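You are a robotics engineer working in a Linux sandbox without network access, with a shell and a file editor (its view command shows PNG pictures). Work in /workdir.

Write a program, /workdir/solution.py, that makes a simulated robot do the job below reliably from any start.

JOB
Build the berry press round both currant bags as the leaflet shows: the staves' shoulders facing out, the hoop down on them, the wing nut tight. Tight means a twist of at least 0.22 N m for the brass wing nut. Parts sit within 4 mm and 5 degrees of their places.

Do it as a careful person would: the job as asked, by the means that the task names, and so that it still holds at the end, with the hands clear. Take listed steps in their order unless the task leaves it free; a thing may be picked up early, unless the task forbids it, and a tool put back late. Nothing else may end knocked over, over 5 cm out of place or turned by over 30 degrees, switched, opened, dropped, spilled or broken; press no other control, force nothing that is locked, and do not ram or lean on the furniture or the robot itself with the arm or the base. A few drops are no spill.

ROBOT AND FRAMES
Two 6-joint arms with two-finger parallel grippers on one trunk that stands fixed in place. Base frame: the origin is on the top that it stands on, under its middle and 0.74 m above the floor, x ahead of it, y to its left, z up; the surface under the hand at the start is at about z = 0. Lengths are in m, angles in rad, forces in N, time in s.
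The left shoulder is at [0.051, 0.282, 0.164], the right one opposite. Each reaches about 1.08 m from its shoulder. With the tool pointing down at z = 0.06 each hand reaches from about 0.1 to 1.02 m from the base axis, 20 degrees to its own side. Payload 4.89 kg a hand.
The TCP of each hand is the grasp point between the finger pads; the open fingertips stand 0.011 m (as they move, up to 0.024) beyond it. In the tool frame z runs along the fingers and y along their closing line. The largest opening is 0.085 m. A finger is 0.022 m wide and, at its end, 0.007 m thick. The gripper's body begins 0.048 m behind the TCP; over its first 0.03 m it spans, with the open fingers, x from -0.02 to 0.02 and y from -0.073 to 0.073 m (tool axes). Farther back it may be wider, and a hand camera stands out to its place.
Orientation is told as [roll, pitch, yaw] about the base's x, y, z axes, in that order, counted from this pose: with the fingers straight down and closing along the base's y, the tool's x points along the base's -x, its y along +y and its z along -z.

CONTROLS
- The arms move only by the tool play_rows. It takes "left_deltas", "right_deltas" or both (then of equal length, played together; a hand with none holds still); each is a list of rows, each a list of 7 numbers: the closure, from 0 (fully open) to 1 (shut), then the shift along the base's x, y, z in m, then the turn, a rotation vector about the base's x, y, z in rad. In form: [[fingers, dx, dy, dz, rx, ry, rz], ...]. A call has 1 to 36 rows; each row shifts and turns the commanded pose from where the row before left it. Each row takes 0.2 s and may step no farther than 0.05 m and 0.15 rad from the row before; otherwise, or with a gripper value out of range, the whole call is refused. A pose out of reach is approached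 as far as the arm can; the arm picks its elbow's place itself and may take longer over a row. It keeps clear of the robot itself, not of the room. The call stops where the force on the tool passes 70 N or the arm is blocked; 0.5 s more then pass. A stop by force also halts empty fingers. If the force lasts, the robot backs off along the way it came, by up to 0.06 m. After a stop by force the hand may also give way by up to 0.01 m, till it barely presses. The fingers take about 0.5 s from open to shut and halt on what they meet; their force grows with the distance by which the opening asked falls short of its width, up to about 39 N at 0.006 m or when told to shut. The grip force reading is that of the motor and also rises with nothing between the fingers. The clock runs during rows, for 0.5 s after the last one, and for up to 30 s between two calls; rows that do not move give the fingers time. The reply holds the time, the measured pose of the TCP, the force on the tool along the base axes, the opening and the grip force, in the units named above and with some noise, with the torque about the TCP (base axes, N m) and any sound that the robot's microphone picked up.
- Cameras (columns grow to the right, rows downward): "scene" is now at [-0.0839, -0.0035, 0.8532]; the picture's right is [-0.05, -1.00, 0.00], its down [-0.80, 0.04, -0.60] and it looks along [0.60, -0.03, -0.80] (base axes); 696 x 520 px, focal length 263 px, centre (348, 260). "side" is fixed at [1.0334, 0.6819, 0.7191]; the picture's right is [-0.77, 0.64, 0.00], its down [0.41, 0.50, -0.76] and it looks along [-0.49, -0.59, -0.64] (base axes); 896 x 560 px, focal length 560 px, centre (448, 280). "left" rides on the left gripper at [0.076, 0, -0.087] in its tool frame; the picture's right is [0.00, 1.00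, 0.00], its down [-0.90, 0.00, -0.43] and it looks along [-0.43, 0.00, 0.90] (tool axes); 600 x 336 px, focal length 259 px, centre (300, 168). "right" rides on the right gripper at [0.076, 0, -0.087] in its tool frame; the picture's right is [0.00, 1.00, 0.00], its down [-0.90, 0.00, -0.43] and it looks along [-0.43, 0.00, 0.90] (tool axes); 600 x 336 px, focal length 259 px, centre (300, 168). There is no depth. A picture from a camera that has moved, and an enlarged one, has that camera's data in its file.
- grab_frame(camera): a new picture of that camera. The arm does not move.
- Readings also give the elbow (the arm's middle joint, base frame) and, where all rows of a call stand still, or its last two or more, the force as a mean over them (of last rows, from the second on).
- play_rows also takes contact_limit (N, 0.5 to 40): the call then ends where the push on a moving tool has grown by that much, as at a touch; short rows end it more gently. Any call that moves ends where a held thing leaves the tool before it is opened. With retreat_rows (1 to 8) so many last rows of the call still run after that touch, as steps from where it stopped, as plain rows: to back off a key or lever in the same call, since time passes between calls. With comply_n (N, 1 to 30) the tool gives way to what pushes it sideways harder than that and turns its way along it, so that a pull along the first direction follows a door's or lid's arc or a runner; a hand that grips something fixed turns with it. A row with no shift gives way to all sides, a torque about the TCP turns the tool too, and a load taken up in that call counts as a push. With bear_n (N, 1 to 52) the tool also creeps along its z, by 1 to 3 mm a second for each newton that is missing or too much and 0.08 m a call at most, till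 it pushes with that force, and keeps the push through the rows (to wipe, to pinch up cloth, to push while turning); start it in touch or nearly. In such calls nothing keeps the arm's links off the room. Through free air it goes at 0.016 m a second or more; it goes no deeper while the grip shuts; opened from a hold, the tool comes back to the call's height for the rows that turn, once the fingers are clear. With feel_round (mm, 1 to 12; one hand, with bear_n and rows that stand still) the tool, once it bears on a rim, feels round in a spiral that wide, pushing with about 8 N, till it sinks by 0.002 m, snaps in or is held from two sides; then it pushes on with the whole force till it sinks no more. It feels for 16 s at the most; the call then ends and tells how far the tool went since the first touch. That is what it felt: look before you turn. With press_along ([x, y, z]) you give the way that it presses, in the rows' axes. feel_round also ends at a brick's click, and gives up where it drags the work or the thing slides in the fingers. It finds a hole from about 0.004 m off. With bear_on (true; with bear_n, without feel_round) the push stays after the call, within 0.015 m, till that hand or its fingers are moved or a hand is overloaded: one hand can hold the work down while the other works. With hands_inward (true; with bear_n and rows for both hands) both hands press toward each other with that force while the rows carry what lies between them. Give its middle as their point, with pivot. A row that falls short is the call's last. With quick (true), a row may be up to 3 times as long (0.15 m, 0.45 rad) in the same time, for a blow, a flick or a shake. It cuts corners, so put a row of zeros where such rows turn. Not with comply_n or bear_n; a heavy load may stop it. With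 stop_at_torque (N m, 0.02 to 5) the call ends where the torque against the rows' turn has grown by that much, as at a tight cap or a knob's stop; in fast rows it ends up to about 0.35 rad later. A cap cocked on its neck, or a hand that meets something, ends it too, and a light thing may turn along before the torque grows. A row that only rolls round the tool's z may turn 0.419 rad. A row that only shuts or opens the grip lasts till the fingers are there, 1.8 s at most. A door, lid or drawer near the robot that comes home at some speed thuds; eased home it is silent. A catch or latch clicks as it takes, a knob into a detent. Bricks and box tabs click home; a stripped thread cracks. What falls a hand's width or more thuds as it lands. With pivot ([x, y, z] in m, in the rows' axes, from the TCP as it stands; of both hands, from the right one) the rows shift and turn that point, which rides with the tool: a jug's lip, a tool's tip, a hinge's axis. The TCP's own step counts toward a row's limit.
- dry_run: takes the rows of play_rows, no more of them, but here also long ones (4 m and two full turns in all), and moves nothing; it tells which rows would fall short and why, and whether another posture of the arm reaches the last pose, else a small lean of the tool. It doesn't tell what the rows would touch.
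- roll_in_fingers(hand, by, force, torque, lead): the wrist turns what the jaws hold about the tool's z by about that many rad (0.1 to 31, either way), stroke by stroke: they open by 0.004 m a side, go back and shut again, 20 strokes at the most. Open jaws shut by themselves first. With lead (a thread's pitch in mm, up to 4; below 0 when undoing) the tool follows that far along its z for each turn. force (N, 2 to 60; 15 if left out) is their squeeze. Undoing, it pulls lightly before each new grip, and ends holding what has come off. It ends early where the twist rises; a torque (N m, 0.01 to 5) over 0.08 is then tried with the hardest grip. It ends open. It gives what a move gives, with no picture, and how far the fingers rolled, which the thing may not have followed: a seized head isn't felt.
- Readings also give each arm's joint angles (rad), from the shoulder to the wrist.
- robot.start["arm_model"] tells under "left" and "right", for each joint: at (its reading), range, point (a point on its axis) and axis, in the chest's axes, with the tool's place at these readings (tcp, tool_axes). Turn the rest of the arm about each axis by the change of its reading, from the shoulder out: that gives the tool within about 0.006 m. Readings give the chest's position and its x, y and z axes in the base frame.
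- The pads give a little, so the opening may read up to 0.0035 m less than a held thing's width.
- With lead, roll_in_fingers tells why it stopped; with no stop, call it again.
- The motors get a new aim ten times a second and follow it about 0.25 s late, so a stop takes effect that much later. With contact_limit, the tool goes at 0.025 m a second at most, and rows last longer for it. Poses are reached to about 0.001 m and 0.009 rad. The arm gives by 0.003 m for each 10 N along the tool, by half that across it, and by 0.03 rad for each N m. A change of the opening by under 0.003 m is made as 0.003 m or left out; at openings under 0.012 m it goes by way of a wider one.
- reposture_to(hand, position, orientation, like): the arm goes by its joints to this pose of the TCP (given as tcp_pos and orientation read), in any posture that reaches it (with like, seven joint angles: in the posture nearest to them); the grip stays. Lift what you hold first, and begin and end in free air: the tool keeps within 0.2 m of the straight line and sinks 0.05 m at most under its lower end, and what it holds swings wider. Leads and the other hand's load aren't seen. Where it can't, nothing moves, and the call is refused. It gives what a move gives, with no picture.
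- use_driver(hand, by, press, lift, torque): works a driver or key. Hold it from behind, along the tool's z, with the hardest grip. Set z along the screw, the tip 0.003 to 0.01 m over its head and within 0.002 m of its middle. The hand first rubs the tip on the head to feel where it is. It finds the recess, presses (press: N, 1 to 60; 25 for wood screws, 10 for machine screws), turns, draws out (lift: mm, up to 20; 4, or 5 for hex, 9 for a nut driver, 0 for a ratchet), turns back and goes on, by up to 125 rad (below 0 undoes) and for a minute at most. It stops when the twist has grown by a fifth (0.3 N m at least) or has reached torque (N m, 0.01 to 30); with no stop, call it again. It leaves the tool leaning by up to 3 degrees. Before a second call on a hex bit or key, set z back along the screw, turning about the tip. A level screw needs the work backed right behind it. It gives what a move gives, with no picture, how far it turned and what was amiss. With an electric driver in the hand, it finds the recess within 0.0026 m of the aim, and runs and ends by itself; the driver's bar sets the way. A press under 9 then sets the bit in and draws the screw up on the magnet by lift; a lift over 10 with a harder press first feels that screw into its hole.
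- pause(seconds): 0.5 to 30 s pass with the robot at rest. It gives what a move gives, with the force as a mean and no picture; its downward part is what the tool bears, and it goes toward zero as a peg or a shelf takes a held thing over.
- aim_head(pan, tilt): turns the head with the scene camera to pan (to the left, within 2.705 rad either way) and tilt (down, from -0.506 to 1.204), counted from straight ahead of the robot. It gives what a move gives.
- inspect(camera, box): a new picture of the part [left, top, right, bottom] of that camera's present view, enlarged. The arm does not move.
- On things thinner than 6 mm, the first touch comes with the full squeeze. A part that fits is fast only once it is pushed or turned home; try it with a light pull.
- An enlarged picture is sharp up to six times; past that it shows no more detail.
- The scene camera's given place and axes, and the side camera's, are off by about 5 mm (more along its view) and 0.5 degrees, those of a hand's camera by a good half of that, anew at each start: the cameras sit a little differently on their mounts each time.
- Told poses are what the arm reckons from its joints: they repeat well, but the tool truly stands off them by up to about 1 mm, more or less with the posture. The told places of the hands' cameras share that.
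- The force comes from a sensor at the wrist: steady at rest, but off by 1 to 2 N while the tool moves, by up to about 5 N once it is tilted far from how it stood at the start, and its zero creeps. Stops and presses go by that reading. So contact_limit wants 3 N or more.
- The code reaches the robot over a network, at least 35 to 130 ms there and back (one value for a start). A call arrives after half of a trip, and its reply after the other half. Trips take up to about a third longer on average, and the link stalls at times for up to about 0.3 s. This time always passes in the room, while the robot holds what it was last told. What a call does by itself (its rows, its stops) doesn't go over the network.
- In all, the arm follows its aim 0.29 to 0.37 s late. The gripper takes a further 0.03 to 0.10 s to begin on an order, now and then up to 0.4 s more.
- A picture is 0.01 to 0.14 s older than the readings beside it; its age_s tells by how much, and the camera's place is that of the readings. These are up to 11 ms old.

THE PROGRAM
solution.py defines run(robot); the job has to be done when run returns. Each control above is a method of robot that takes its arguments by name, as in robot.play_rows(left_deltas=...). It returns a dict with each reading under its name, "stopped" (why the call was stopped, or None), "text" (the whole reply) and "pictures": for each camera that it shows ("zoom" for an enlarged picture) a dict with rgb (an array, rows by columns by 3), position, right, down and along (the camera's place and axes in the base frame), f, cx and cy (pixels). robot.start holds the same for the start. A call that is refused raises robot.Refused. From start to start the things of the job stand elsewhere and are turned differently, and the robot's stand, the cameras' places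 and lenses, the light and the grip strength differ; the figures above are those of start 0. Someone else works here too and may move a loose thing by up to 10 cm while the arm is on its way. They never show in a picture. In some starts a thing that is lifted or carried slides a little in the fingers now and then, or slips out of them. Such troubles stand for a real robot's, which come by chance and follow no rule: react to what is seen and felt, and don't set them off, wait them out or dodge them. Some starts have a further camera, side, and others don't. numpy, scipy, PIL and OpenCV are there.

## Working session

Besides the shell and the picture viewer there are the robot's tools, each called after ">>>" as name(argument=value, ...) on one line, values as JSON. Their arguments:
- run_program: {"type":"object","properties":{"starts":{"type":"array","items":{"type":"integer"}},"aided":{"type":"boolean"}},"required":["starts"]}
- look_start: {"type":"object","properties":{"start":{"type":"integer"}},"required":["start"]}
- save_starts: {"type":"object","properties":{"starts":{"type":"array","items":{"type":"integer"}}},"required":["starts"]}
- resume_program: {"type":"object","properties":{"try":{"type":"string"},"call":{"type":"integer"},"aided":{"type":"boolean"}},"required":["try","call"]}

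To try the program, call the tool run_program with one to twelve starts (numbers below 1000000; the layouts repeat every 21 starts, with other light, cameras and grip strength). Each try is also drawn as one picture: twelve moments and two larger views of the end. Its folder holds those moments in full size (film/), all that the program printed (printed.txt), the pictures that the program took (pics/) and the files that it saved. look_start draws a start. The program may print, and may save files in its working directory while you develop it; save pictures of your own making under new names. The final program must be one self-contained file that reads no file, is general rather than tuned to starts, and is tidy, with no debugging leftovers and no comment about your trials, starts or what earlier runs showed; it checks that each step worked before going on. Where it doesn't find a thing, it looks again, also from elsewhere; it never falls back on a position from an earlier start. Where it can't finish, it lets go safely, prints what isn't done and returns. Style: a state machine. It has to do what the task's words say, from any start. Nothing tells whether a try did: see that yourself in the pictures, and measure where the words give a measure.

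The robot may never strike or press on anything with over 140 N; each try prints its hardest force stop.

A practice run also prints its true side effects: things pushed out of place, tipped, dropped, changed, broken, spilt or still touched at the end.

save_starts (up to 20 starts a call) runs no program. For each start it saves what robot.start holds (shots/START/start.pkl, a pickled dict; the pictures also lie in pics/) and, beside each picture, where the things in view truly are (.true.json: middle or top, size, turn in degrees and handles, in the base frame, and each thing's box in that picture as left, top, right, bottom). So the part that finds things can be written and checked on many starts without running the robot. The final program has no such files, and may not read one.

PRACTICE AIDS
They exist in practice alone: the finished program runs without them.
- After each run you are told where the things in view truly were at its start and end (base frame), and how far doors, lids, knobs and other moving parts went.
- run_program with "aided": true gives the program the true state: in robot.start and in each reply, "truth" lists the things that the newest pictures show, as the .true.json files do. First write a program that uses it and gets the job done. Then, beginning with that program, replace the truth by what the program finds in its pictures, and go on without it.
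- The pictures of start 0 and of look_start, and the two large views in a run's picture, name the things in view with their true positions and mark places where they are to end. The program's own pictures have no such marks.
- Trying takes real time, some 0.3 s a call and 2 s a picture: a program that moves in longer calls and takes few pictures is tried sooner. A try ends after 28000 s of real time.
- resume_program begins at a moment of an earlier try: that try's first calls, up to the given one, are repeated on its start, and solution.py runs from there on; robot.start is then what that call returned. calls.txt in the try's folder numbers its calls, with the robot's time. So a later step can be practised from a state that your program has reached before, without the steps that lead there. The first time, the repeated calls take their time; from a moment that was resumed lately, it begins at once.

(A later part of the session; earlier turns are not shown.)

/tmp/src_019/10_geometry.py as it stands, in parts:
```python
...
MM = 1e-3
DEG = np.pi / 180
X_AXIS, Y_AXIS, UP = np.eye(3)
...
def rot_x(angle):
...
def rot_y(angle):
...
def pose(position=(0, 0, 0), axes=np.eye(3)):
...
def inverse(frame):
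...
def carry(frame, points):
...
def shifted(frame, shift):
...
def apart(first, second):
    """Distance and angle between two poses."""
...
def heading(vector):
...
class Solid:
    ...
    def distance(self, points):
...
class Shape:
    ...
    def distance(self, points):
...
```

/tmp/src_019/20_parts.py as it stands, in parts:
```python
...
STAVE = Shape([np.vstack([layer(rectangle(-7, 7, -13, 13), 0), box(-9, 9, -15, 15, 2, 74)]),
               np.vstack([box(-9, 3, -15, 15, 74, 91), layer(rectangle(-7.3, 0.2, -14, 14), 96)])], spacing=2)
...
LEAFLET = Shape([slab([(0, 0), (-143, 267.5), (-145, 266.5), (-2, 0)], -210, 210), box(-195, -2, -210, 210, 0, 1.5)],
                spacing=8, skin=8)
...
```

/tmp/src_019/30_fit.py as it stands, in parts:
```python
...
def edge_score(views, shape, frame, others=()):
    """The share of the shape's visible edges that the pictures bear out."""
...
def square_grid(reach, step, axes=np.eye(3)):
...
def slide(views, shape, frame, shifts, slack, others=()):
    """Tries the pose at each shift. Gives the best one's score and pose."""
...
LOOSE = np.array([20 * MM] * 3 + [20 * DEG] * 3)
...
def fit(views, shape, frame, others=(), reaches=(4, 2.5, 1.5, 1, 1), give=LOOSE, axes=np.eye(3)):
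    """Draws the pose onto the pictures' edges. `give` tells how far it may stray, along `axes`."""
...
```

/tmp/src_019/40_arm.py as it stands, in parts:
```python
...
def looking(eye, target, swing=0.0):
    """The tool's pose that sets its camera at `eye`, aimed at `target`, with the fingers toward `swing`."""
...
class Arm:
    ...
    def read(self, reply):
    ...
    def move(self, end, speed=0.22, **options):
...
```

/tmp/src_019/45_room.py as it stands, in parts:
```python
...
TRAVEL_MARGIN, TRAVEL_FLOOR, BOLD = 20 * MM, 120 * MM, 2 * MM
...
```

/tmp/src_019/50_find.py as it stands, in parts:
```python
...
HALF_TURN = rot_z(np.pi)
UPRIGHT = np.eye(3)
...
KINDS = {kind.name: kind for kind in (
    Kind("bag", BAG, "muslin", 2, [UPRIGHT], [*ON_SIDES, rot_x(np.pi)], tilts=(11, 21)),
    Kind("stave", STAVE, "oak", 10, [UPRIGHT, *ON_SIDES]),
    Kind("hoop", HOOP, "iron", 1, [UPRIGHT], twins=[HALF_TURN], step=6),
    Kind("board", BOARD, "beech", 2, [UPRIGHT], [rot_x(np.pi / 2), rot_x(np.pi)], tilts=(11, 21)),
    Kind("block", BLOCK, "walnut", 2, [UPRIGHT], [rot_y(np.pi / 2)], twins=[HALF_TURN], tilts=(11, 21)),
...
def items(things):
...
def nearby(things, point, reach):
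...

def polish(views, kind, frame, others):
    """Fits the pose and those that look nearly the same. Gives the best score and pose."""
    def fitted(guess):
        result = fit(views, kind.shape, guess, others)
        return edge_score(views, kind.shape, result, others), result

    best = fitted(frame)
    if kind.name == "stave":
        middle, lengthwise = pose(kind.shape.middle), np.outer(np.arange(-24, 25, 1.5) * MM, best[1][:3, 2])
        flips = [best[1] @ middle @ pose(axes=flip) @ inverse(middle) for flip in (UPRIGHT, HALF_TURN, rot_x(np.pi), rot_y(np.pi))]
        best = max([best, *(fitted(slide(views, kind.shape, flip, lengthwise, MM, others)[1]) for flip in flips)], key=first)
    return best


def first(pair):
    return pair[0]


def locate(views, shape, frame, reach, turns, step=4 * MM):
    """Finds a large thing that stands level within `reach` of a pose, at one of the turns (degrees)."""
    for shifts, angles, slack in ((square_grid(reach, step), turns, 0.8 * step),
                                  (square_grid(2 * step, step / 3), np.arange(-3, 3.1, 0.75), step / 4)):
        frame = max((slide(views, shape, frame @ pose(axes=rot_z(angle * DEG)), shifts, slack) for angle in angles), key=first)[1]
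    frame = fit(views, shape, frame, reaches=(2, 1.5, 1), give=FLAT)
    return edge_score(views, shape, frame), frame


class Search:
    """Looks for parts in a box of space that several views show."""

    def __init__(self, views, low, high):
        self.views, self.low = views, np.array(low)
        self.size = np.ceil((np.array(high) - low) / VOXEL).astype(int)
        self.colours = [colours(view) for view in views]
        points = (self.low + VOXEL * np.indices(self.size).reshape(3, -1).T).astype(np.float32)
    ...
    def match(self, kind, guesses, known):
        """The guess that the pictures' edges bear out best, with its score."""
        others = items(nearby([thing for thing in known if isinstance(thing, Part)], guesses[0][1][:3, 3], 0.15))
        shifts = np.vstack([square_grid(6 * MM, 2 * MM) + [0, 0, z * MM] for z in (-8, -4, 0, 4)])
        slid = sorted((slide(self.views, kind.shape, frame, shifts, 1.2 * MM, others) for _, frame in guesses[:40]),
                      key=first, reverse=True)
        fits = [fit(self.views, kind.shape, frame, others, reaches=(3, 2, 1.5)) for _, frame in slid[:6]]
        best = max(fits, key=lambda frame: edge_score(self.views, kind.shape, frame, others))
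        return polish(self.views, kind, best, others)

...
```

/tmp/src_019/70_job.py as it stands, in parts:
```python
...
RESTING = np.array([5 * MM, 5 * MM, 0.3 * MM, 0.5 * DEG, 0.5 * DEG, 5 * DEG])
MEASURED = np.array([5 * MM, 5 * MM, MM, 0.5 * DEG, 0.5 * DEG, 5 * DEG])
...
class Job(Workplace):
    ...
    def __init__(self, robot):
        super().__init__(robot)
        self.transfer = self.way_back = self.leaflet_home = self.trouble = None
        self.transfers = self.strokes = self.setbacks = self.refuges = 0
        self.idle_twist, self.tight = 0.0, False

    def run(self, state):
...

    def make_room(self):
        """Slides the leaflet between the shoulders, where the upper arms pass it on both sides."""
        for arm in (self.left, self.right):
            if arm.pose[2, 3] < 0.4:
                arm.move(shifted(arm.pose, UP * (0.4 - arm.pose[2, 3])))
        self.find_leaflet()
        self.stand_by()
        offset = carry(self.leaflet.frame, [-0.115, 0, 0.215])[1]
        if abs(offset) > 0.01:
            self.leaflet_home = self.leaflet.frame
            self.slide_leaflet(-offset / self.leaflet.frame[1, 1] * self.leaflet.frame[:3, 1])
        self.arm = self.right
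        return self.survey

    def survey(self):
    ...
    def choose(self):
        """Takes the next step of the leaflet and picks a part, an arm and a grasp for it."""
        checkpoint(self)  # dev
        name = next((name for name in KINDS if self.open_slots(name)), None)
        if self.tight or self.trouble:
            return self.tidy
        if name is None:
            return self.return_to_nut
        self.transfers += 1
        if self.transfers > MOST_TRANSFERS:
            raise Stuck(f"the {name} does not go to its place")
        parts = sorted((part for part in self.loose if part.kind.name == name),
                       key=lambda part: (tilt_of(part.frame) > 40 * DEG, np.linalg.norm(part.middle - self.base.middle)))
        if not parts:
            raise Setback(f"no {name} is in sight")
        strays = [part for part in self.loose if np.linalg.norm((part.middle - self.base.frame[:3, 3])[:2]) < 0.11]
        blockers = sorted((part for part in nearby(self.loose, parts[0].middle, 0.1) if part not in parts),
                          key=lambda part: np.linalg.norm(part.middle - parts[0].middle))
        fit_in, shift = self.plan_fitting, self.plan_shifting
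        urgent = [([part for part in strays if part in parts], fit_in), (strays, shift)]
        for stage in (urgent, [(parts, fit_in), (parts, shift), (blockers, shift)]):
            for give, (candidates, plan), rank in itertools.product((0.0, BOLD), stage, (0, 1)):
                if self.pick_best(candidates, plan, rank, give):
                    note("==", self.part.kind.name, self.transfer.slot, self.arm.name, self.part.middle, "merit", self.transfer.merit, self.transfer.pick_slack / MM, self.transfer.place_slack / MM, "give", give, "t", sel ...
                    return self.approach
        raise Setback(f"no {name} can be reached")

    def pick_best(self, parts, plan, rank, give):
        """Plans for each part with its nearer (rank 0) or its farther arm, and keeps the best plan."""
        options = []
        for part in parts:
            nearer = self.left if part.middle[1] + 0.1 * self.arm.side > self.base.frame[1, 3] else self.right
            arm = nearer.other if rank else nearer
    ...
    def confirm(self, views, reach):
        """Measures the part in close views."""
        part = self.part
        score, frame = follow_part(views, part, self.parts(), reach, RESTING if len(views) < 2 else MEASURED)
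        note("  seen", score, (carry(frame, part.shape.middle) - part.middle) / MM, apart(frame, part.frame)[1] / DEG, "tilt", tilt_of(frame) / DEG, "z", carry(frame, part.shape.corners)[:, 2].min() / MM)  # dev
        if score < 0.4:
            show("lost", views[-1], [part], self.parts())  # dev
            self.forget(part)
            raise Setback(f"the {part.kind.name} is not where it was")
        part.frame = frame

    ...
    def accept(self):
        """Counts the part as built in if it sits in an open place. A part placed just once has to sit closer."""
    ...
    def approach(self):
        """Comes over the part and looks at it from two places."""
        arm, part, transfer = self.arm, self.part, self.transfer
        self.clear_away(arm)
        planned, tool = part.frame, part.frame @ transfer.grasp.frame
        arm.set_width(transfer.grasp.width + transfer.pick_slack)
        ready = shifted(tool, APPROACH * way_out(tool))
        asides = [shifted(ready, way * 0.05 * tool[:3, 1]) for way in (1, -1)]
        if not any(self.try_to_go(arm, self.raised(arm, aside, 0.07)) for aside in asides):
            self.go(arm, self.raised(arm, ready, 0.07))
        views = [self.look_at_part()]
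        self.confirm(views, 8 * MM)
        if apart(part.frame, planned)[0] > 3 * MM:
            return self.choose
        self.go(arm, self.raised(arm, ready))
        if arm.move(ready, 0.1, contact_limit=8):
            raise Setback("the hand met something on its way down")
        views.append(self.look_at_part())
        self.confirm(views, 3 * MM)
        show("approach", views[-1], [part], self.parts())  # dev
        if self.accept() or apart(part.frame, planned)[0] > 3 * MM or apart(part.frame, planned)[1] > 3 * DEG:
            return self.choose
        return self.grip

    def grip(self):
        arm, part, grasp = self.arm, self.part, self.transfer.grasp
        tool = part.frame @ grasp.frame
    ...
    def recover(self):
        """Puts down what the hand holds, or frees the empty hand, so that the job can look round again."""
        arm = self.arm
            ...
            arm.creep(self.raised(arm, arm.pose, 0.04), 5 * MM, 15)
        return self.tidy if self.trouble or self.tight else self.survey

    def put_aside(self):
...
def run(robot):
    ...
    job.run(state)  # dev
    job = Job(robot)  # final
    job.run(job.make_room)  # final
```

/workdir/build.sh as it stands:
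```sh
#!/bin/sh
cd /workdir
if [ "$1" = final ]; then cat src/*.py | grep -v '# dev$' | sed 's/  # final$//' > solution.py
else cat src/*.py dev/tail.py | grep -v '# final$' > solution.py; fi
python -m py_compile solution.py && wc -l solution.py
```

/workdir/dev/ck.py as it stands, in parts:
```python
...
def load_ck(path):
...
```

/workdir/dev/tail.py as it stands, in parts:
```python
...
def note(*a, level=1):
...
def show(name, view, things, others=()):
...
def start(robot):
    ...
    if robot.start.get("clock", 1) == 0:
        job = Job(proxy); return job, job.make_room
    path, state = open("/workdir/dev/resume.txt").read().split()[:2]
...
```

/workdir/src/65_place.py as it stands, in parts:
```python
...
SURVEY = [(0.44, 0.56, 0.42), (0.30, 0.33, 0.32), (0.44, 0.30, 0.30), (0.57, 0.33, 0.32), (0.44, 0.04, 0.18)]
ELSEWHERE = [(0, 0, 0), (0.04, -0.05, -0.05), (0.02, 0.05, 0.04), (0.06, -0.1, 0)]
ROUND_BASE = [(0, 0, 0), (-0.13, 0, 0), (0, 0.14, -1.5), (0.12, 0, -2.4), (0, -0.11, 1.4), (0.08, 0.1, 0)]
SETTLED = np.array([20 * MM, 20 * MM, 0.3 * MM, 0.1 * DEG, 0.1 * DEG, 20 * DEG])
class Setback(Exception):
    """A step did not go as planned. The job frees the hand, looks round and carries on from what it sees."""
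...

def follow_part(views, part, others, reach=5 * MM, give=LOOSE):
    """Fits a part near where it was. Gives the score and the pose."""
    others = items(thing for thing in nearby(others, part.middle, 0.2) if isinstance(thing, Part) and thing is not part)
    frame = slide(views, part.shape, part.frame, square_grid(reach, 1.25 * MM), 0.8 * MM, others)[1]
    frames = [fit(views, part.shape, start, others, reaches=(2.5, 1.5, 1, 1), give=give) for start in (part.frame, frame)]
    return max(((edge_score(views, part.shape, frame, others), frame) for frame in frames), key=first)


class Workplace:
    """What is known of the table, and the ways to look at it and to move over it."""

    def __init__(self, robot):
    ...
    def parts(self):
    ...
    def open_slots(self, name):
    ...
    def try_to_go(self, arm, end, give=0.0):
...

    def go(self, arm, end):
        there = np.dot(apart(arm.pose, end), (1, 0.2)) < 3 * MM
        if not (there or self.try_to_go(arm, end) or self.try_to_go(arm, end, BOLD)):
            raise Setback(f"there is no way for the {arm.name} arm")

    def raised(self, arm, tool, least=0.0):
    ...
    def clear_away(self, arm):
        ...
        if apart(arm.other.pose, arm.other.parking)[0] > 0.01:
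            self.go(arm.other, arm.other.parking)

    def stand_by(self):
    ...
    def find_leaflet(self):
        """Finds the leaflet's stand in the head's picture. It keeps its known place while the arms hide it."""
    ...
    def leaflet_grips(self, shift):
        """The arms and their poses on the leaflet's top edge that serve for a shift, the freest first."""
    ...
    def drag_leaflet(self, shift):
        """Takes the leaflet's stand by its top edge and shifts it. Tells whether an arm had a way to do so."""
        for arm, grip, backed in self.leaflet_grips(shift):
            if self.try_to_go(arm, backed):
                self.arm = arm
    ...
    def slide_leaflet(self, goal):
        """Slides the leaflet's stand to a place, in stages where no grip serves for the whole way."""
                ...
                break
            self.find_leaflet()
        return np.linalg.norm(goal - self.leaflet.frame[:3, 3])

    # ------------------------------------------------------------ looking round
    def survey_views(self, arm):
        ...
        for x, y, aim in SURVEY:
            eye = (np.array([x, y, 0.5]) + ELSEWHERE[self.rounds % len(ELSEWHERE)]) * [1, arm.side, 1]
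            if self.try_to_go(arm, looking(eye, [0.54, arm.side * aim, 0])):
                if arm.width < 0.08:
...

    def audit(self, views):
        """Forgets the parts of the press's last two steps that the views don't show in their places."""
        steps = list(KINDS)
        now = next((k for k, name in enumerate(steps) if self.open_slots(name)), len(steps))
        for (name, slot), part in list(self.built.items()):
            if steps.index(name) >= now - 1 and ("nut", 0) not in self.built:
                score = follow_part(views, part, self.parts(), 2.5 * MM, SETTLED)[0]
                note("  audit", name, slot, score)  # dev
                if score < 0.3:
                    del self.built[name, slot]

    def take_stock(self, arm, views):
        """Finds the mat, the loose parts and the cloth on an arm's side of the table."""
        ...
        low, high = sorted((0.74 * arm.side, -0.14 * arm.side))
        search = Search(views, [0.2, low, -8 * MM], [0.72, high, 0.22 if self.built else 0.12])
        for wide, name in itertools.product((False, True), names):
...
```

```bash
cd /workdir; python - <<'EOF'
def sub(p, old, new, n=1):
    s=open(p).read(); assert s.count(old)>=1, (p, old); assert n!=1 or s.count(old)==1, (p, old, s.count(old)); open(p,'w').write(s.replace(old,new))

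# --- look-alike poses
sub('src/50_find.py', '''def polish(views, kind, frame, others):
    """Fits the pose and those that look nearly the same. Gives the best score and pose."""
    def fitted(guess):
        result = fit(views, kind.shape, guess, others)
        return edge_score(views, kind.shape, result, others), result

    best = fitted(frame)
    if kind.name == "stave":
        middle, lengthwise = pose(kind.shape.middle), np.outer(np.arange(-24, 25, 1.5) * MM, best[1][:3, 2])
        flips = [best[1] @ middle @ pose(axes=flip) @ inverse(middle) for flip in (UPRIGHT, HALF_TURN, rot_x(np.pi), rot_y(np.pi))]
        best = max([best, *(fitted(slide(views, kind.shape, flip, lengthwise, MM, others)[1]) for flip in flips)], key=first)
    return best


def first(pair):
    return pair[0]
''', '''def first(pair):
    return pair[0]


def look_alikes(shape, frame):
    """The other poses in which a stave fills nearly the same room: its shoulder turned round, or at the other end."""
    flips = [HALF_TURN] + [rot_x(np.pi), rot_y(np.pi)] * int(abs(frame[2, 2]) < 0.9)
    return [frame @ pose(shape.middle, flip) @ pose(-shape.middle) for flip in flips] if shape is STAVE else []


def polish(views, shape, frame, others):
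    """Fits the pose and those that look nearly the same. Gives the best score and pose."""
    def fitted(guess):
        result = fit(views, shape, guess, others)
        return edge_score(views, shape, result, others), result

    best = fitted(frame)
    guesses, lengthwise = [best[1], *look_alikes(shape, best[1])], np.outer(np.arange(-24, 25, 1.5) * MM, best[1][:3, 2])
    return max([best, *(fitted(slide(views, shape, guess, lengthwise, MM, others)[1]) for guess in guesses)], key=first)
''')
sub('src/50_find.py', 'return polish(self.views, kind, best, others)', 'return polish(self.views, kind.shape, best, others)')

sub('src/65_place.py', '''def follow_part(views, part, others, reach=5 * MM, give=LOOSE):
    """Fits a part near where it was. Gives the score and the pose."""
    others = items(thing for thing in nearby(others, part.middle, 0.2) if isinstance(thing, Part) and thing is not part)
    frame = slide(views, part.shape, part.frame, square_grid(reach, 1.25 * MM), 0.8 * MM, others)[1]
    frames = [fit(views, part.shape, start, others, reaches=(2.5, 1.5, 1, 1), give=give) for start in (part.frame, frame)]
    return max(((edge_score(views, part.shape, frame, others), frame) for frame in frames), key=first)
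''', '''def follow_part(views, part, others, reach=5 * MM, give=LOOSE):
    """Fits a part near where it was. Gives the score and the pose. A stave is turned round if that fits clearly better."""
    def fitted(guess, doubt=0.0):
        frame = fit(views, part.shape, guess, others, reaches=(2.5, 1.5, 1, 1), give=give)
        return edge_score(views, part.shape, frame, others) - doubt, frame

    others = neighbours(part, others)
    slid = slide(views, part.shape, part.frame, square_grid(reach, 1.25 * MM), 0.8 * MM, others)[1]
    best = max(fitted(part.frame), fitted(slid), key=first)
    return max([best, *(fitted(guess, 0.06) for guess in look_alikes(part.shape, best[1]))], key=first)
''')
sub('src/50_find.py', '''def first(pair):''', '''def neighbours(part, parts):
    """The shapes and poses of the other parts that may hide a part."""
    return items(other for other in nearby(parts, part.middle, 0.2) if other is not part)


def first(pair):''')

sub('src/65_place.py', '''        """Forgets the parts of the press's last two steps that the views don't show in their places."""''',
 '''        """Counts the parts of the press's last two steps as loose if the views don't show them in their places."""''')
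sub('src/65_place.py', '''                score = follow_part(views, part, self.parts(), 2.5 * MM, SETTLED)[0]
                note("  audit", name, slot, score)  # dev
                if score < 0.3:
                    del self.built[name, slot]
''', '''                score, frame = follow_part(views, part, self.parts(), 2.5 * MM, SETTLED)
                note("  audit", name, slot, score, apart(frame, part.frame)[1] / DEG)  # dev
                if score < 0.3 or apart(frame, part.frame)[1] > 90 * DEG:
                    part.frame = frame
                    self.loose.append(self.built.pop((name, slot)))
''')
sub('src/65_place.py', '''search = Search(views, [0.2, low, -8 * MM]''', '''search = Search(views, [0.16, low, -8 * MM]''')
sub('src/65_place.py', '''            eye = (np.array([x, y, 0.5]) + ELSEWHERE[self.rounds % len(ELSEWHERE)]) * [1, arm.side, 1]
            if self.try_to_go(arm, looking(eye, [0.54, arm.side * aim, 0])):''', '''            *shift, ahead = ELSEWHERE[self.rounds % len(ELSEWHERE)]
            eye = (np.array([x, y, 0.5]) + shift) * [1, arm.side, 1]
            if self.try_to_go(arm, looking(eye, [ahead, arm.side * aim, 0])):''')
sub('src/65_place.py', '''ELSEWHERE = [(0, 0, 0), (0.04, -0.05, -0.05), (0.02, 0.05, 0.04), (0.06, -0.1, 0)]''',
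 '''ELSEWHERE = [(0, 0, 0, 0.54), (0.04, -0.05, -0.05, 0.5), (0.02, 0.05, 0.04, 0.42), (0.06, -0.1, 0, 0.5)]''')

sub('src/65_place.py', '''    def go(self, arm, end):
        there = np.dot(apart(arm.pose, end), (1, 0.2)) < 3 * MM
        if not (there or self.try_to_go(arm, end) or self.try_to_go(arm, end, BOLD)):
            raise Setback(f"there is no way for the {arm.name} arm")
''', '''    def go(self, arm, *ends):
        """Goes to the first of the poses to which there is a way."""
        for end in ends:
            there = np.dot(apart(arm.pose, end), (1, 0.2)) < 3 * MM
            if there or self.try_to_go(arm, end) or self.try_to_go(arm, end, BOLD):
                return
        raise Setback(f"there is no way for the {arm.name} arm")
''')
sub('src/65_place.py', '''            self.go(arm.other, arm.other.parking)
''', '''            self.go(arm.other, arm.other.parking, arm.other.waiting)
''')
sub('src/65_place.py', '''        for arm, grip, backed in self.leaflet_grips(shift):
''', '''        self.stand_by()
        for arm, grip, backed in self.leaflet_grips(shift):
''')
sub('src/65_place.py', '''            self.find_leaflet()
        return np.linalg.norm(goal - self.leaflet.frame[:3, 3])
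''', '''            self.find_leaflet()
''')

sub('src/70_job.py', '''    def make_room(self):
        """Slides the leaflet between the shoulders, where the upper arms pass it on both sides."""
        for arm in (self.left, self.right):
            if arm.pose[2, 3] < 0.4:
                arm.move(shifted(arm.pose, UP * (0.4 - arm.pose[2, 3])))
        self.find_leaflet()
        self.stand_by()
        offset = carry(self.leaflet.frame, [-0.115, 0, 0.215])[1]
        if abs(offset) > 0.01:
            self.leaflet_home = self.leaflet.frame
            self.slide_leaflet(-offset / self.leaflet.frame[1, 1] * self.leaflet.frame[:3, 1])
        self.arm = self.right
        return self.survey
''', '''    def begin(self):
        for arm in (self.left, self.right):
            if arm.pose[2, 3] < 0.4:
                arm.move(shifted(arm.pose, UP * (0.4 - arm.pose[2, 3])))
        return self.make_room

    def make_room(self):
        """Slides the leaflet between the shoulders, where the upper arms pass it on both sides, or off a part beside it."""
        self.find_leaflet()
        frame, working = self.leaflet.frame, self.arm
        if self.leaflet_home is None:
            self.leaflet_home = frame[:3, 3]
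        corners = carry(frame, [[-0.115, y, 0.215] for y in (-0.21, 0.21)])
        sideways = (self.leaflet_aside - corners[:, 1].mean()) / frame[1, 1] * frame[:3, 1]
        self.slide_leaflet(frame[:3, 3] + sideways + X_AXIS * max(0.14 - corners[:, 0].min() - sideways[0], 0))
        self.arm = working
        return self.survey
''')
sub('src/70_job.py', '''        self.idle_twist, self.tight = 0.0, False
''', '''        self.leaflet_aside, self.idle_twist, self.tight = 0.0, 0.0, False
''')
sub('src/70_job.py', '''                    return self.approach
        raise Setback(f"no {name} can be reached")
''', '''                    return self.approach
        middle = parts[0].middle
        if not self.leaflet_aside and LEAFLET.distance(carry(inverse(self.leaflet.frame), middle)) < 0.1:
            self.arm = self.left if middle[1] > 0 else self.right
            self.leaflet_aside = -0.09 * self.arm.side
            return self.make_room
        raise Setback(f"no {name} can be reached")
''')
sub('src/70_job.py', '''        self.accept()
        return self.choose
''', '''        self.accept()
        if self.leaflet_aside:
            self.leaflet_aside = 0.0
            return self.make_room
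        return self.choose
''')
sub('src/70_job.py', '''        """Measures the part in close views."""
        part = self.part
        score, frame = follow_part(views, part, self.parts(), reach, RESTING if len(views) < 2 else MEASURED)
        note("  seen", score, (carry''', '''        """Measures the part in close views. The newest one has to show it there by itself."""
        part = self.part
        score, frame = follow_part(views, part, self.parts(), reach, RESTING if len(views) < 2 else MEASURED)
        newest = edge_score(views[-1:], part.shape, frame, neighbours(part, self.parts()))
        note("  seen", score, "newest", newest, (carry''')
sub('src/70_job.py', '''        if score < 0.4:
            show("lost"''', '''        if score < 0.4 or newest < 0.33:
            show("lost"''')
sub('src/70_job.py', '''        if apart(part.frame, planned)[0] > 3 * MM:
            return self.choose
''', '''        if apart(part.frame, planned)[0] > 3 * MM or apart(part.frame, planned)[1] > 10 * DEG:
            return self.choose
''')
sub('src/70_job.py', '''        return self.tidy if self.trouble or self.tight else self.survey
''', '''        return self.tidy if self.trouble or self.tight else self.make_room
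''')
sub('src/70_job.py', '''        self.stand_by()
        for _ in range(2 if self.leaflet_home is not None else 0):
            self.find_leaflet()
            shift = (self.leaflet_home - self.leaflet.frame)[:3, 3]
            if np.linalg.norm(shift) > 0.015:
                self.slide_leaflet(shift)
        return self.report
''', '''        self.stand_by()
        self.find_leaflet()
        self.slide_leaflet(self.leaflet_home)
        return self.report
''')
sub('src/70_job.py', 'job.run(job.make_room)  # final', 'job.run(job.begin)  # final')
sub('dev/tail.py', 'return job, job.make_room', 'return job, job.begin')
EOF
./build.sh && python dev/names.py; grep -n "follow_part(" src/*.py | cut -c1-170
```

```text
2175 solution.py
unused globals ['SHOWN', 'json', 'run']
unused attrs ['__getattr__', 'persistent_id', 'persistent_load']
unknown attrs ['FULL', '__dict__']
src/65_place.py:29:def follow_part(views, part, others, reach=5 * MM, give=LOOSE):
src/65_place.py:200:        score, frame = follow_part(views, Thing(self.basket(), self.base.frame), self.parts(), reach, SETTLED)
src/65_place.py:241:                score, frame = follow_part(views, part, self.parts(), 2.5 * MM, SETTLED)
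src/65_place.py:254:            score, part.frame = follow_part(views, part, self.parts())
src/70_job.py:161:        score, frame = follow_part(views, part, self.parts(), reach, RESTING if len(views) < 2 else MEASURED)
src/70_job.py:472:                score, part.frame = follow_part(views, part, self.parts(), 2.5 * MM, RESTING)
```

```bash
cd /workdir; python - <<'EOF'
def sub(p, old, new, n=1):
    s=open(p).read(); assert s.count(old)==1, (p, old, s.count(old)); open(p,'w').write(s.replace(old,new))
s=open('src/65_place.py').read()
a=s.index('    def audit(self, views):'); b=s.index('    def take_stock')
new='''    def audit(self, views):
        """Counts the parts of the latest step as loose if the views don't show them in their places."""
        latest = next((name for name in reversed(KINDS) if (len(self.open_slots(name)) < KINDS[name].count)), None)
        for (name, slot), part in list(self.built.items()):
            if name == latest and name != "nut":
                score, frame = follow_part(views, part, self.parts(), 2.5 * MM, SETTLED)
                note("  audit", name, slot, score, apart(frame, part.frame)[1] / DEG)  # dev
                if score < 0.3 or apart(frame, part.frame)[1] > 90 * DEG:
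                    part.frame = frame
                    self.loose.append(self.built.pop((name, slot)))

'''.replace('(len(self.open_slots(name)) < KINDS[name].count)','len(self.open_slots(name)) < KINDS[name].count')
open('src/65_place.py','w').write(s[:a]+new+s[b:])
EOF
./build.sh; cat > dev/t1.py <<'EOF'
import sys; sys.argv=['x']; __name__='t'
exec(open('/workdir/dev/plansim.py').read())
d='/workdir/runs/019_start4'
print([os.path.basename(f) for f in sorted(glob.glob(d+'/ck04*'))])
job=load_ck(d+'/ck0446.pkl'); job.leaflet.soft=0; job.leaflet_aside=0.0
print([(p.kind.name,p.middle.round(3)) for p in job.loose if p.kind.name=='stave'], job.leaflet.frame[:2,3], heading(job.loose[-1].frame[:,2])/DEG)
t=time.time(); r=job.choose(); print(r.__name__, job.transfer.merit, time.time()-t, job.leaflet_aside)
job.leaflet.frame=shifted(job.leaflet.frame,[0,job.leaflet_aside,0])
r=job.choose(); print(r.__name__, job.transfer.merit, job.transfer.goal[:3,3], job.arm.name)
EOF
python dev/t1.py
```

```text
2174 solution.py
['ck0411.pkl', 'ck0414.pkl', 'ck0446.pkl', 'ck0449.pkl', 'ck0471.pkl', 'ck0474.pkl', 'ck0480.pkl', 'ck0483.pkl', 'ck0489.pkl', 'ck0492.pkl', 'ck0498.pkl']
[('stave', array([ 0.21, -0.24,  0.01]))] [0.28 0.  ] 179.3505952291296
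make_room 0.33092463055975624 0.8684325218200684 0.09
approach 0.8266271831968751 [ 0.54 -0.24  0.02] right
```

```bash
cd /workdir
cp -r src /tmp/src_020
```

```text
(no output)
```

>>> run_program(starts=[4,17,8,11,15,16,19])

```text
start 4: the program ran to its end; ended at 1440 s after 758 calls; force stops 0; side effects: none; picture: runs/020_start4/film.png
truly, at the start (base frame, m): red press base middle [0.465, -0.021, 0.099], turned 85.0 degrees; oak press stave middle [0.629, -0.22, 0.056], turned 130.0 degrees; oak press stave middle [0.558, -0.445, 0.056], turned 156.0 degrees; oak press stave middle [0.402, -0.305, 0.056], turned 180.0 degrees; oak press stave middle [0.31, -0.244, 0.009], turned -5.0 degrees; oak press stave middle [0.344, -0.317, 0.048], turned -92.0 degrees; oak press stave middle [0.503, -0.378, 0.056], turned -1.0 degrees; oak press stave middle [0.454, -0.513, 0.015], turned -9.0 degrees; oak press stave middle [0.467, -0.305, 0.056], turned 0.0 degrees; oak press stave middle [0.467, -0.249, 0.056], turned 0.0 degrees; oak press stave middle [0.467, -0.193, 0.056], turned 0.0 degrees; muslin currant bag middle [0.546, -0.235, 0.043], turned 90.0 degrees; half-round press board middle [0.578, 0.434, 0.022], turned -85.0 degrees; dark press block middle [0.447, 0.43, 0.02], turned 116.0 degrees; muslin currant bag middle [0.614, -0.389, 0.043], turned -2.0 degrees; half-round press board middle [0.648, 0.187, 0.021], turned 78.0 degrees
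truly, at the end (base frame, m): red press base middle [0.465, -0.021, 0.099], turned 85.0 degrees; oak press stave middle [0.499, 0.031, 0.078], turned 49.0 degrees; oak press stave middle [0.389, -0.035, 0.078], turned -167.0 degrees; oak press stave middle [0.42, 0.038, 0.078], turned 121.0 degrees; oak press stave middle [0.517, -0.046, 0.078], turned -23.0 degrees; oak press stave middle [0.393, 0.006, 0.078], turned 156.0 degrees; oak press stave middle [0.52, -0.005, 0.078], turned 13.0 degrees; oak press stave middle [0.411, -0.071, 0.078], turned -131.0 degrees; oak press stave middle [0.449, -0.087, 0.078], turned -95.0 degrees; oak press stave middle [0.489, -0.077, 0.078], turned -59.0 degrees; oak press stave middle [0.461, 0.047, 0.078], turned 84.0 degrees; muslin currant bag middle [0.425, -0.019, 0.065], turned 84.0 degrees; half-round press board middle [0.489, -0.023, 0.114], turned -95.0 degrees; dark press block middle [0.459, 0.005, 0.14], turned -94.0 degrees; muslin currant bag middle [0.485, -0.024, 0.065], turned -95.0 degrees; half-round press board middle [0.423, -0.017, 0.114], turned 85.0 degrees
!! Setback no stave is in sight
  final hoop 0 0.712 0.355 1.14
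  final board 0 0.665 0.419 0.454
  final board 1 0.618 2.1 0.369
  final block 0 0.662 0.413 0.332
  final block 1 0.737 1.34 0.78
  final plate 0 0.744 1.64 0.933
The press is built and its nut is tight.

start 17: the program ran to its end; ended at 1417 s after 709 calls; force stops 0; side effects: none; picture: runs/020_start17/film.png
truly, at the start (base frame, m): red press base middle [0.472, 0.1, 0.099], turned 90.0 degrees; oak press stave middle [0.305, -0.348, 0.009], turned 71.0 degrees; oak press stave middle [0.643, -0.045, 0.048], turned 100.0 degrees; oak press stave middle [0.347, -0.195, 0.048], turned -166.0 degrees; oak press stave middle [0.402, -0.149, 0.056], turned -180.0 degrees; oak press stave middle [0.402, -0.093, 0.056], turned -180.0 degrees; oak press stave middle [0.543, -0.241, 0.056], turned -53.0 degrees; oak press stave middle [0.577, -0.011, 0.009], turned -89.0 degrees; oak press stave middle [0.344, -0.072, 0.048], turned -139.0 degrees; oak press stave middle [0.467, -0.149, 0.056], turned 0.0 degrees; oak press stave middle [0.467, -0.093, 0.056], turned 0.0 degrees; muslin currant bag middle [0.557, -0.157, 0.043], turned 109.0 degrees; half-round press board middle [0.647, 0.545, 0.022], turned -118.0 degrees; dark press block middle [0.498, 0.539, 0.02], turned 157.0 degrees; muslin currant bag middle [0.564, -0.322, 0.043], turned -151.0 degrees; half-round press board middle [0.609, 0.333, 0.022], turned -90.0 degrees
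truly, at the end (base frame, m): red press base middle [0.472, 0.1, 0.099], turned 90.0 degrees; oak press stave middle [0.501, 0.046, 0.078], turned -54.0 degrees; oak press stave middle [0.398, 0.121, 0.078], turned 162.0 degrees; oak press stave middle [0.526, 0.079, 0.078], turned -18.0 degrees; oak press stave middle [0.398, 0.079, 0.078], turned -162.0 degrees; oak press stave middle [0.502, 0.154, 0.078], turned 54.0 degrees; oak press stave middle [0.422, 0.046, 0.078], turned -125.0 degrees; oak press stave middle [0.462, 0.033, 0.078], turned -89.0 degrees; oak press stave middle [0.423, 0.155, 0.078], turned 126.0 degrees; oak press stave middle [0.526, 0.12, 0.078], turned 18.0 degrees; oak press stave middle [0.462, 0.167, 0.078], turned 90.0 degrees; muslin currant bag middle [0.433, 0.099, 0.065], turned 91.0 degrees; half-round press board middle [0.495, 0.1, 0.114], turned -90.0 degrees; dark press block middle [0.463, 0.074, 0.14], turned 90.0 degrees; muslin currant bag middle [0.493, 0.101, 0.065], turned -91.0 degrees; half-round press board middle [0.429, 0.1, 0.114], turned 90.0 degrees
  final hoop 0 0.753 0.576 0.385
  final board 0 0.71 1.37 0.23
  final board 1 0.629 0.801 0.5
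  final block 0 0.684 1.27 0.0348
  final block 1 0.759 2.07 0.848
  final plate 0 0.721 0.876 0.883
The press is built and its nut is tight.

start 8: the program ran to its end; ended at 1259 s after 625 calls; force stops 0; side effects: none; picture: runs/020_start8/film.png
truly, at the start (base frame, m): red press base middle [0.482, -0.055, 0.099], turned 90.0 degrees; oak press stave middle [0.402, -0.467, 0.056], turned 180.0 degrees; oak press stave middle [0.538, -0.289, 0.056], turned -172.0 degrees; oak press stave middle [0.322, -0.227, 0.048], turned 94.0 degrees; oak press stave middle [0.402, -0.299, 0.056], turned 180.0 degrees; oak press stave middle [0.353, -0.291, 0.048], turned -105.0 degrees; oak press stave middle [0.519, -0.489, 0.056], turned 170.0 degrees; oak press stave middle [0.623, -0.454, 0.056], turned 153.0 degrees; oak press stave middle [0.347, -0.345, 0.048], turned -74.0 degrees; oak press stave middle [0.467, -0.299, 0.056], turned 0.0 degrees; oak press stave middle [0.434, -0.242, 0.056], turned 102.0 degrees; muslin currant bag middle [0.62, -0.225, 0.043], turned -150.0 degrees; half-round press board middle [0.617, 0.388, 0.022], turned 55.0 degrees; dark press block middle [0.397, 0.389, 0.02], turned 15.0 degrees; muslin currant bag middle [0.517, -0.384, 0.043], turned 108.0 degrees; half-round press board middle [0.609, 0.183, 0.022], turned -90.0 degrees
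truly, at the end (base frame, m): red press base middle [0.482, -0.055, 0.099], turned 90.0 degrees; oak press stave middle [0.433, -0.109, 0.078], turned -125.0 degrees; oak press stave middle [0.535, -0.034, 0.078], turned 18.0 degrees; oak press stave middle [0.471, 0.013, 0.078], turned 90.0 degrees; oak press stave middle [0.536, -0.075, 0.078], turned -18.0 degrees; oak press stave middle [0.408, -0.076, 0.078], turned -161.0 degrees; oak press stave middle [0.408, -0.035, 0.078], turned 163.0 degrees; oak press stave middle [0.472, -0.121, 0.078], turned -90.0 degrees; oak press stave middle [0.511, -0.108, 0.078], turned -54.0 degrees; oak press stave middle [0.431, 0.0, 0.078], turned 127.0 degrees; oak press stave middle [0.51, 0.0, 0.078], turned 54.0 degrees; muslin currant bag middle [0.502, -0.055, 0.065], turned -91.0 degrees; half-round press board middle [0.504, -0.054, 0.114], turned -90.0 degrees; dark press block middle [0.47, -0.029, 0.14], turned 90.0 degrees; muslin currant bag middle [0.442, -0.053, 0.065], turned 91.0 degrees; half-round press board middle [0.441, -0.051, 0.114], turned 92.0 degrees
  final hoop 0 0.701 1.73 0.353
  final board 0 0.665 4.01 1.52
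  final board 1 0.621 1.89 0.888
  final block 0 0.615 1.22 1.44
  final block 1 0.657 1.26 0.951
  final plate 0 0.693 1.02 0.65
Not done: the last check (the board has left its place under the nut).

start 11: the program ran to its end; ended at 1166 s after 606 calls; force stops 0; side effects: none; picture: runs/020_start11/film.png
truly, at the start (base frame, m): red press base middle [0.472, -0.1, 0.099], turned 90.0 degrees; oak press stave middle [0.402, -0.517, 0.056], turned -180.0 degrees; oak press stave middle [0.402, -0.461, 0.056], turned -180.0 degrees; oak press stave middle [0.402, -0.405, 0.056], turned -180.0 degrees; oak press stave middle [0.349, -0.404, 0.048], turned -143.0 degrees; oak press stave middle [0.402, -0.293, 0.056], turned -180.0 degrees; oak press stave middle [0.547, -0.39, 0.056], turned -125.0 degrees; oak press stave middle [0.644, -0.298, 0.056], turned -116.0 degrees; oak press stave middle [0.343, -0.336, 0.048], turned -35.0 degrees; oak press stave middle [0.363, -0.285, 0.048], turned -21.0 degrees; oak press stave middle [0.437, -0.399, 0.056], turned -173.0 degrees; muslin currant bag middle [0.537, -0.302, 0.043], turned 97.0 degrees; half-round press board middle [0.629, 0.316, 0.022], turned -83.0 degrees; dark press block middle [0.449, 0.366, 0.019], turned 37.0 degrees; muslin currant bag middle [0.511, -0.483, 0.043], turned 67.0 degrees; half-round press board middle [0.649, 0.101, 0.022], turned 95.0 degrees
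truly, at the end (base frame, m): red press base middle [0.472, -0.1, 0.099], turned 90.0 degrees; oak press stave middle [0.501, -0.154, 0.078], turned -54.0 degrees; oak press stave middle [0.462, -0.167, 0.078], turned -90.0 degrees; oak press stave middle [0.526, -0.121, 0.078], turned -18.0 degrees; oak press stave middle [0.423, -0.154, 0.078], turned -125.0 degrees; oak press stave middle [0.462, -0.033, 0.078], turned 90.0 degrees; oak press stave middle [0.526, -0.079, 0.078], turned 18.0 degrees; oak press stave middle [0.502, -0.046, 0.078], turned 54.0 degrees; oak press stave middle [0.399, -0.079, 0.078], turned 163.0 degrees; oak press stave middle [0.423, -0.046, 0.078], turned 127.0 degrees; oak press stave middle [0.399, -0.121, 0.078], turned -162.0 degrees; muslin currant bag middle [0.491, -0.098, 0.065], turned -90.0 degrees; half-round press board middle [0.43, -0.1, 0.114], turned 90.0 degrees; dark press block middle [0.463, -0.125, 0.14], turned 90.0 degrees; muslin currant bag middle [0.433, -0.1, 0.065], turned 89.0 degrees; half-round press board middle [0.496, -0.1, 0.114], turned -90.0 degrees
  final hoop 0 0.727 0.241 0.292
  final board 1 0.663 1.84 0.482
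  final board 0 0.719 0.826 0.673
  final block 0 0.623 1.5 0.487
  final block 1 0.745 0.609 0.65
  final plate 0 0.732 0.76 0.916
The press is built and its nut is tight.

start 15: the program ran to its end; ended at 1292 s after 660 calls; force stops 0; side effects: none; picture: runs/020_start15/film.png
truly, at the start (base frame, m): red press base middle [0.459, -0.006, 0.099], turned 92.0 degrees; oak press stave middle [0.41, -0.426, 0.056], turned -180.0 degrees; oak press stave middle [0.527, -0.265, 0.056], turned -110.0 degrees; oak press stave middle [0.345, -0.275, 0.048], turned 42.0 degrees; oak press stave middle [0.409, -0.258, 0.056], turned -180.0 degrees; oak press stave middle [0.344, -0.173, 0.048], turned -29.0 degrees; oak press stave middle [0.505, -0.445, 0.056], turned 147.0 degrees; oak press stave middle [0.474, -0.369, 0.056], turned 0.0 degrees; oak press stave middle [0.474, -0.313, 0.056], turned 0.0 degrees; oak press stave middle [0.474, -0.257, 0.056], turned 0.0 degrees; oak press stave middle [0.474, -0.201, 0.056], turned 0.0 degrees; muslin currant bag middle [0.601, -0.196, 0.043], turned -95.0 degrees; half-round press board middle [0.567, 0.464, 0.019], turned 2.0 degrees; dark press block middle [0.374, 0.42, 0.019], turned -76.0 degrees; muslin currant bag middle [0.609, -0.453, 0.043], turned 165.0 degrees; half-round press board middle [0.667, 0.253, 0.019], turned -90.0 degrees
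truly, at the end (base frame, m): red press base middle [0.459, -0.006, 0.099], turned 92.0 degrees; oak press stave middle [0.491, -0.059, 0.078], turned -52.0 degrees; oak press stave middle [0.385, 0.013, 0.078], turned 165.0 degrees; oak press stave middle [0.514, -0.024, 0.078], turned -16.0 degrees; oak press stave middle [0.408, 0.047, 0.078], turned 129.0 degrees; oak press stave middle [0.447, 0.061, 0.078], turned 92.0 degrees; oak press stave middle [0.452, -0.073, 0.078], turned -89.0 degrees; oak press stave middle [0.412, -0.062, 0.078], turned -125.0 degrees; oak press stave middle [0.387, -0.029, 0.078], turned -160.0 degrees; oak press stave middle [0.513, 0.017, 0.078], turned 20.0 degrees; oak press stave middle [0.487, 0.05, 0.078], turned 56.0 degrees; muslin currant bag middle [0.479, -0.004, 0.065], turned -88.0 degrees; half-round press board middle [0.419, -0.007, 0.114], turned 91.0 degrees; dark press block middle [0.449, -0.03, 0.14], turned 91.0 degrees; muslin currant bag middle [0.42, -0.008, 0.065], turned 91.0 degrees; half-round press board middle [0.483, -0.005, 0.114], turned -88.0 degrees
!! Setback there is no way for the right arm
  final hoop 0 0.735 0.388 0.896
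  final board 0 0.65 1.52 0.203
  final board 1 0.649 1.61 0.788
  final block 1 0.65 1.68 0.714
  final block 0 0.724 0.343 1.58
  final plate 0 0.749 1.3 0.494
The press is built and its nut is tight.

start 16: the program ran to its end; ended at 1239 s after 657 calls; force stops 0; side effects: none; picture: runs/020_start16/film.png
truly, at the start (base frame, m): red press base middle [0.471, -0.017, 0.099], turned 97.0 degrees; oak press stave middle [0.612, -0.323, 0.056], turned 47.0 degrees; oak press stave middle [0.513, -0.465, 0.048], turned -100.0 degrees; oak press stave middle [0.343, -0.257, 0.048], turned -116.0 degrees; oak press stave middle [0.402, -0.249, 0.056], turned -180.0 degrees; oak press stave middle [0.343, -0.305, 0.048], turned 164.0 degrees; oak press stave middle [0.608, -0.424, 0.056], turned -97.0 degrees; oak press stave middle [0.636, -0.278, 0.056], turned 178.0 degrees; oak press stave middle [0.467, -0.305, 0.056], turned 0.0 degrees; oak press stave middle [0.467, -0.249, 0.056], turned 0.0 degrees; oak press stave middle [0.467, -0.193, 0.056], turned 0.0 degrees; muslin currant bag middle [0.546, -0.235, 0.043], turned 90.0 degrees; half-round press board middle [0.577, 0.428, 0.022], turned 159.0 degrees; dark press block middle [0.393, 0.451, 0.019], turned 65.0 degrees; muslin currant bag middle [0.55, -0.375, 0.043], turned -90.0 degrees; half-round press board middle [0.646, 0.26, 0.02], turned -73.0 degrees
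truly, at the end (base frame, m): red press base middle [0.471, -0.017, 0.099], turned 97.0 degrees; oak press stave middle [0.428, -0.076, 0.078], turned -119.0 degrees; oak press stave middle [0.506, -0.067, 0.078], turned -47.0 degrees; oak press stave middle [0.395, -0.005, 0.078], turned 169.0 degrees; oak press stave middle [0.416, 0.031, 0.078], turned 133.0 degrees; oak press stave middle [0.526, -0.031, 0.078], turned -11.0 degrees; oak press stave middle [0.469, -0.084, 0.078], turned -84.0 degrees; oak press stave middle [0.4, -0.046, 0.078], turned -155.0 degrees; oak press stave middle [0.522, 0.01, 0.078], turned 26.0 degrees; oak press stave middle [0.493, 0.04, 0.078], turned 62.0 degrees; oak press stave middle [0.453, 0.048, 0.078], turned 96.0 degrees; muslin currant bag middle [0.49, -0.017, 0.065], turned -83.0 degrees; half-round press board middle [0.494, -0.016, 0.114], turned -83.0 degrees; dark press block middle [0.458, 0.006, 0.14], turned 97.0 degrees; muslin currant bag middle [0.431, -0.021, 0.065], turned 95.0 degrees; half-round press board middle [0.429, -0.023, 0.114], turned 97.0 degrees
!! Setback the block is not where it was
  final hoop 0 0.73 0.844 0.495
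  final board 0 0.681 1.12 0.444
  final board 1 0.675 1.67 0.341
  final block 0 0.673 1.44 0.201
  final block 1 0.755 0.988 0.98
  final plate 0 0.739 0.27 0.805
The press is built and its nut is tight.

start 19: the program ran to its end; ended at 1438 s after 732 calls; force stops 0; side effects: none; picture: runs/020_start19/film.png
truly, at the start (base frame, m): red press base middle [0.452, 0.036, 0.099], turned 90.0 degrees; oak press stave middle [0.624, -0.328, 0.056], turned -60.0 degrees; oak press stave middle [0.402, -0.311, 0.056], turned 180.0 degrees; oak press stave middle [0.402, -0.255, 0.056], turned -180.0 degrees; oak press stave middle [0.402, -0.199, 0.056], turned -180.0 degrees; oak press stave middle [0.36, -0.223, 0.048], turned -12.0 degrees; oak press stave middle [0.473, -0.45, 0.015], turned -22.0 degrees; oak press stave middle [0.31, -0.347, 0.009], turned 28.0 degrees; oak press stave middle [0.467, -0.255, 0.056], turned 0.0 degrees; oak press stave middle [0.434, -0.146, 0.056], turned 5.0 degrees; oak press stave middle [0.348, -0.121, 0.048], turned 166.0 degrees; muslin currant bag middle [0.527, -0.155, 0.043], turned 70.0 degrees; half-round press board middle [0.608, 0.471, 0.022], turned 179.0 degrees; dark press block middle [0.397, 0.508, 0.02], turned 1.0 degrees; muslin currant bag middle [0.55, -0.325, 0.043], turned -90.0 degrees; half-round press board middle [0.659, 0.259, 0.02], turned -152.0 degrees
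truly, at the end (base frame, m): red press base middle [0.452, 0.036, 0.099], turned 90.0 degrees; oak press stave middle [0.482, -0.018, 0.078], turned -54.0 degrees; oak press stave middle [0.379, 0.015, 0.078], turned -161.0 degrees; oak press stave middle [0.505, 0.057, 0.078], turned 18.0 degrees; oak press stave middle [0.403, 0.09, 0.078], turned 127.0 degrees; oak press stave middle [0.378, 0.056, 0.078], turned 162.0 degrees; oak press stave middle [0.443, -0.031, 0.078], turned -89.0 degrees; oak press stave middle [0.404, -0.018, 0.078], turned -126.0 degrees; oak press stave middle [0.506, 0.016, 0.078], turned -18.0 degrees; oak press stave middle [0.481, 0.091, 0.078], turned 55.0 degrees; oak press stave middle [0.441, 0.103, 0.078], turned 90.0 degrees; muslin currant bag middle [0.472, 0.036, 0.065], turned -87.0 degrees; half-round press board middle [0.475, 0.036, 0.114], turned -89.0 degrees; dark press block middle [0.438, 0.061, 0.14], turned -90.0 degrees; muslin currant bag middle [0.413, 0.036, 0.065], turned 90.0 degrees; half-round press board middle [0.41, 0.037, 0.114], turned 92.0 degrees
!! Setback the left arm did not arrive: stopped in row 8 (left hand): the held thing left the tool; the commanded pose is now the measured one
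  final hoop 0 0.661 0.464 0.372
  final board 1 0.596 0.659 1.98
  final board 0 0.629 0.934 0.597
  final block 1 0.599 2.02 0.557
  final block 0 0.66 3.95 0.53
  final plate 0 0.678 1.8 0.588
The press is built and its nut is tight.
```

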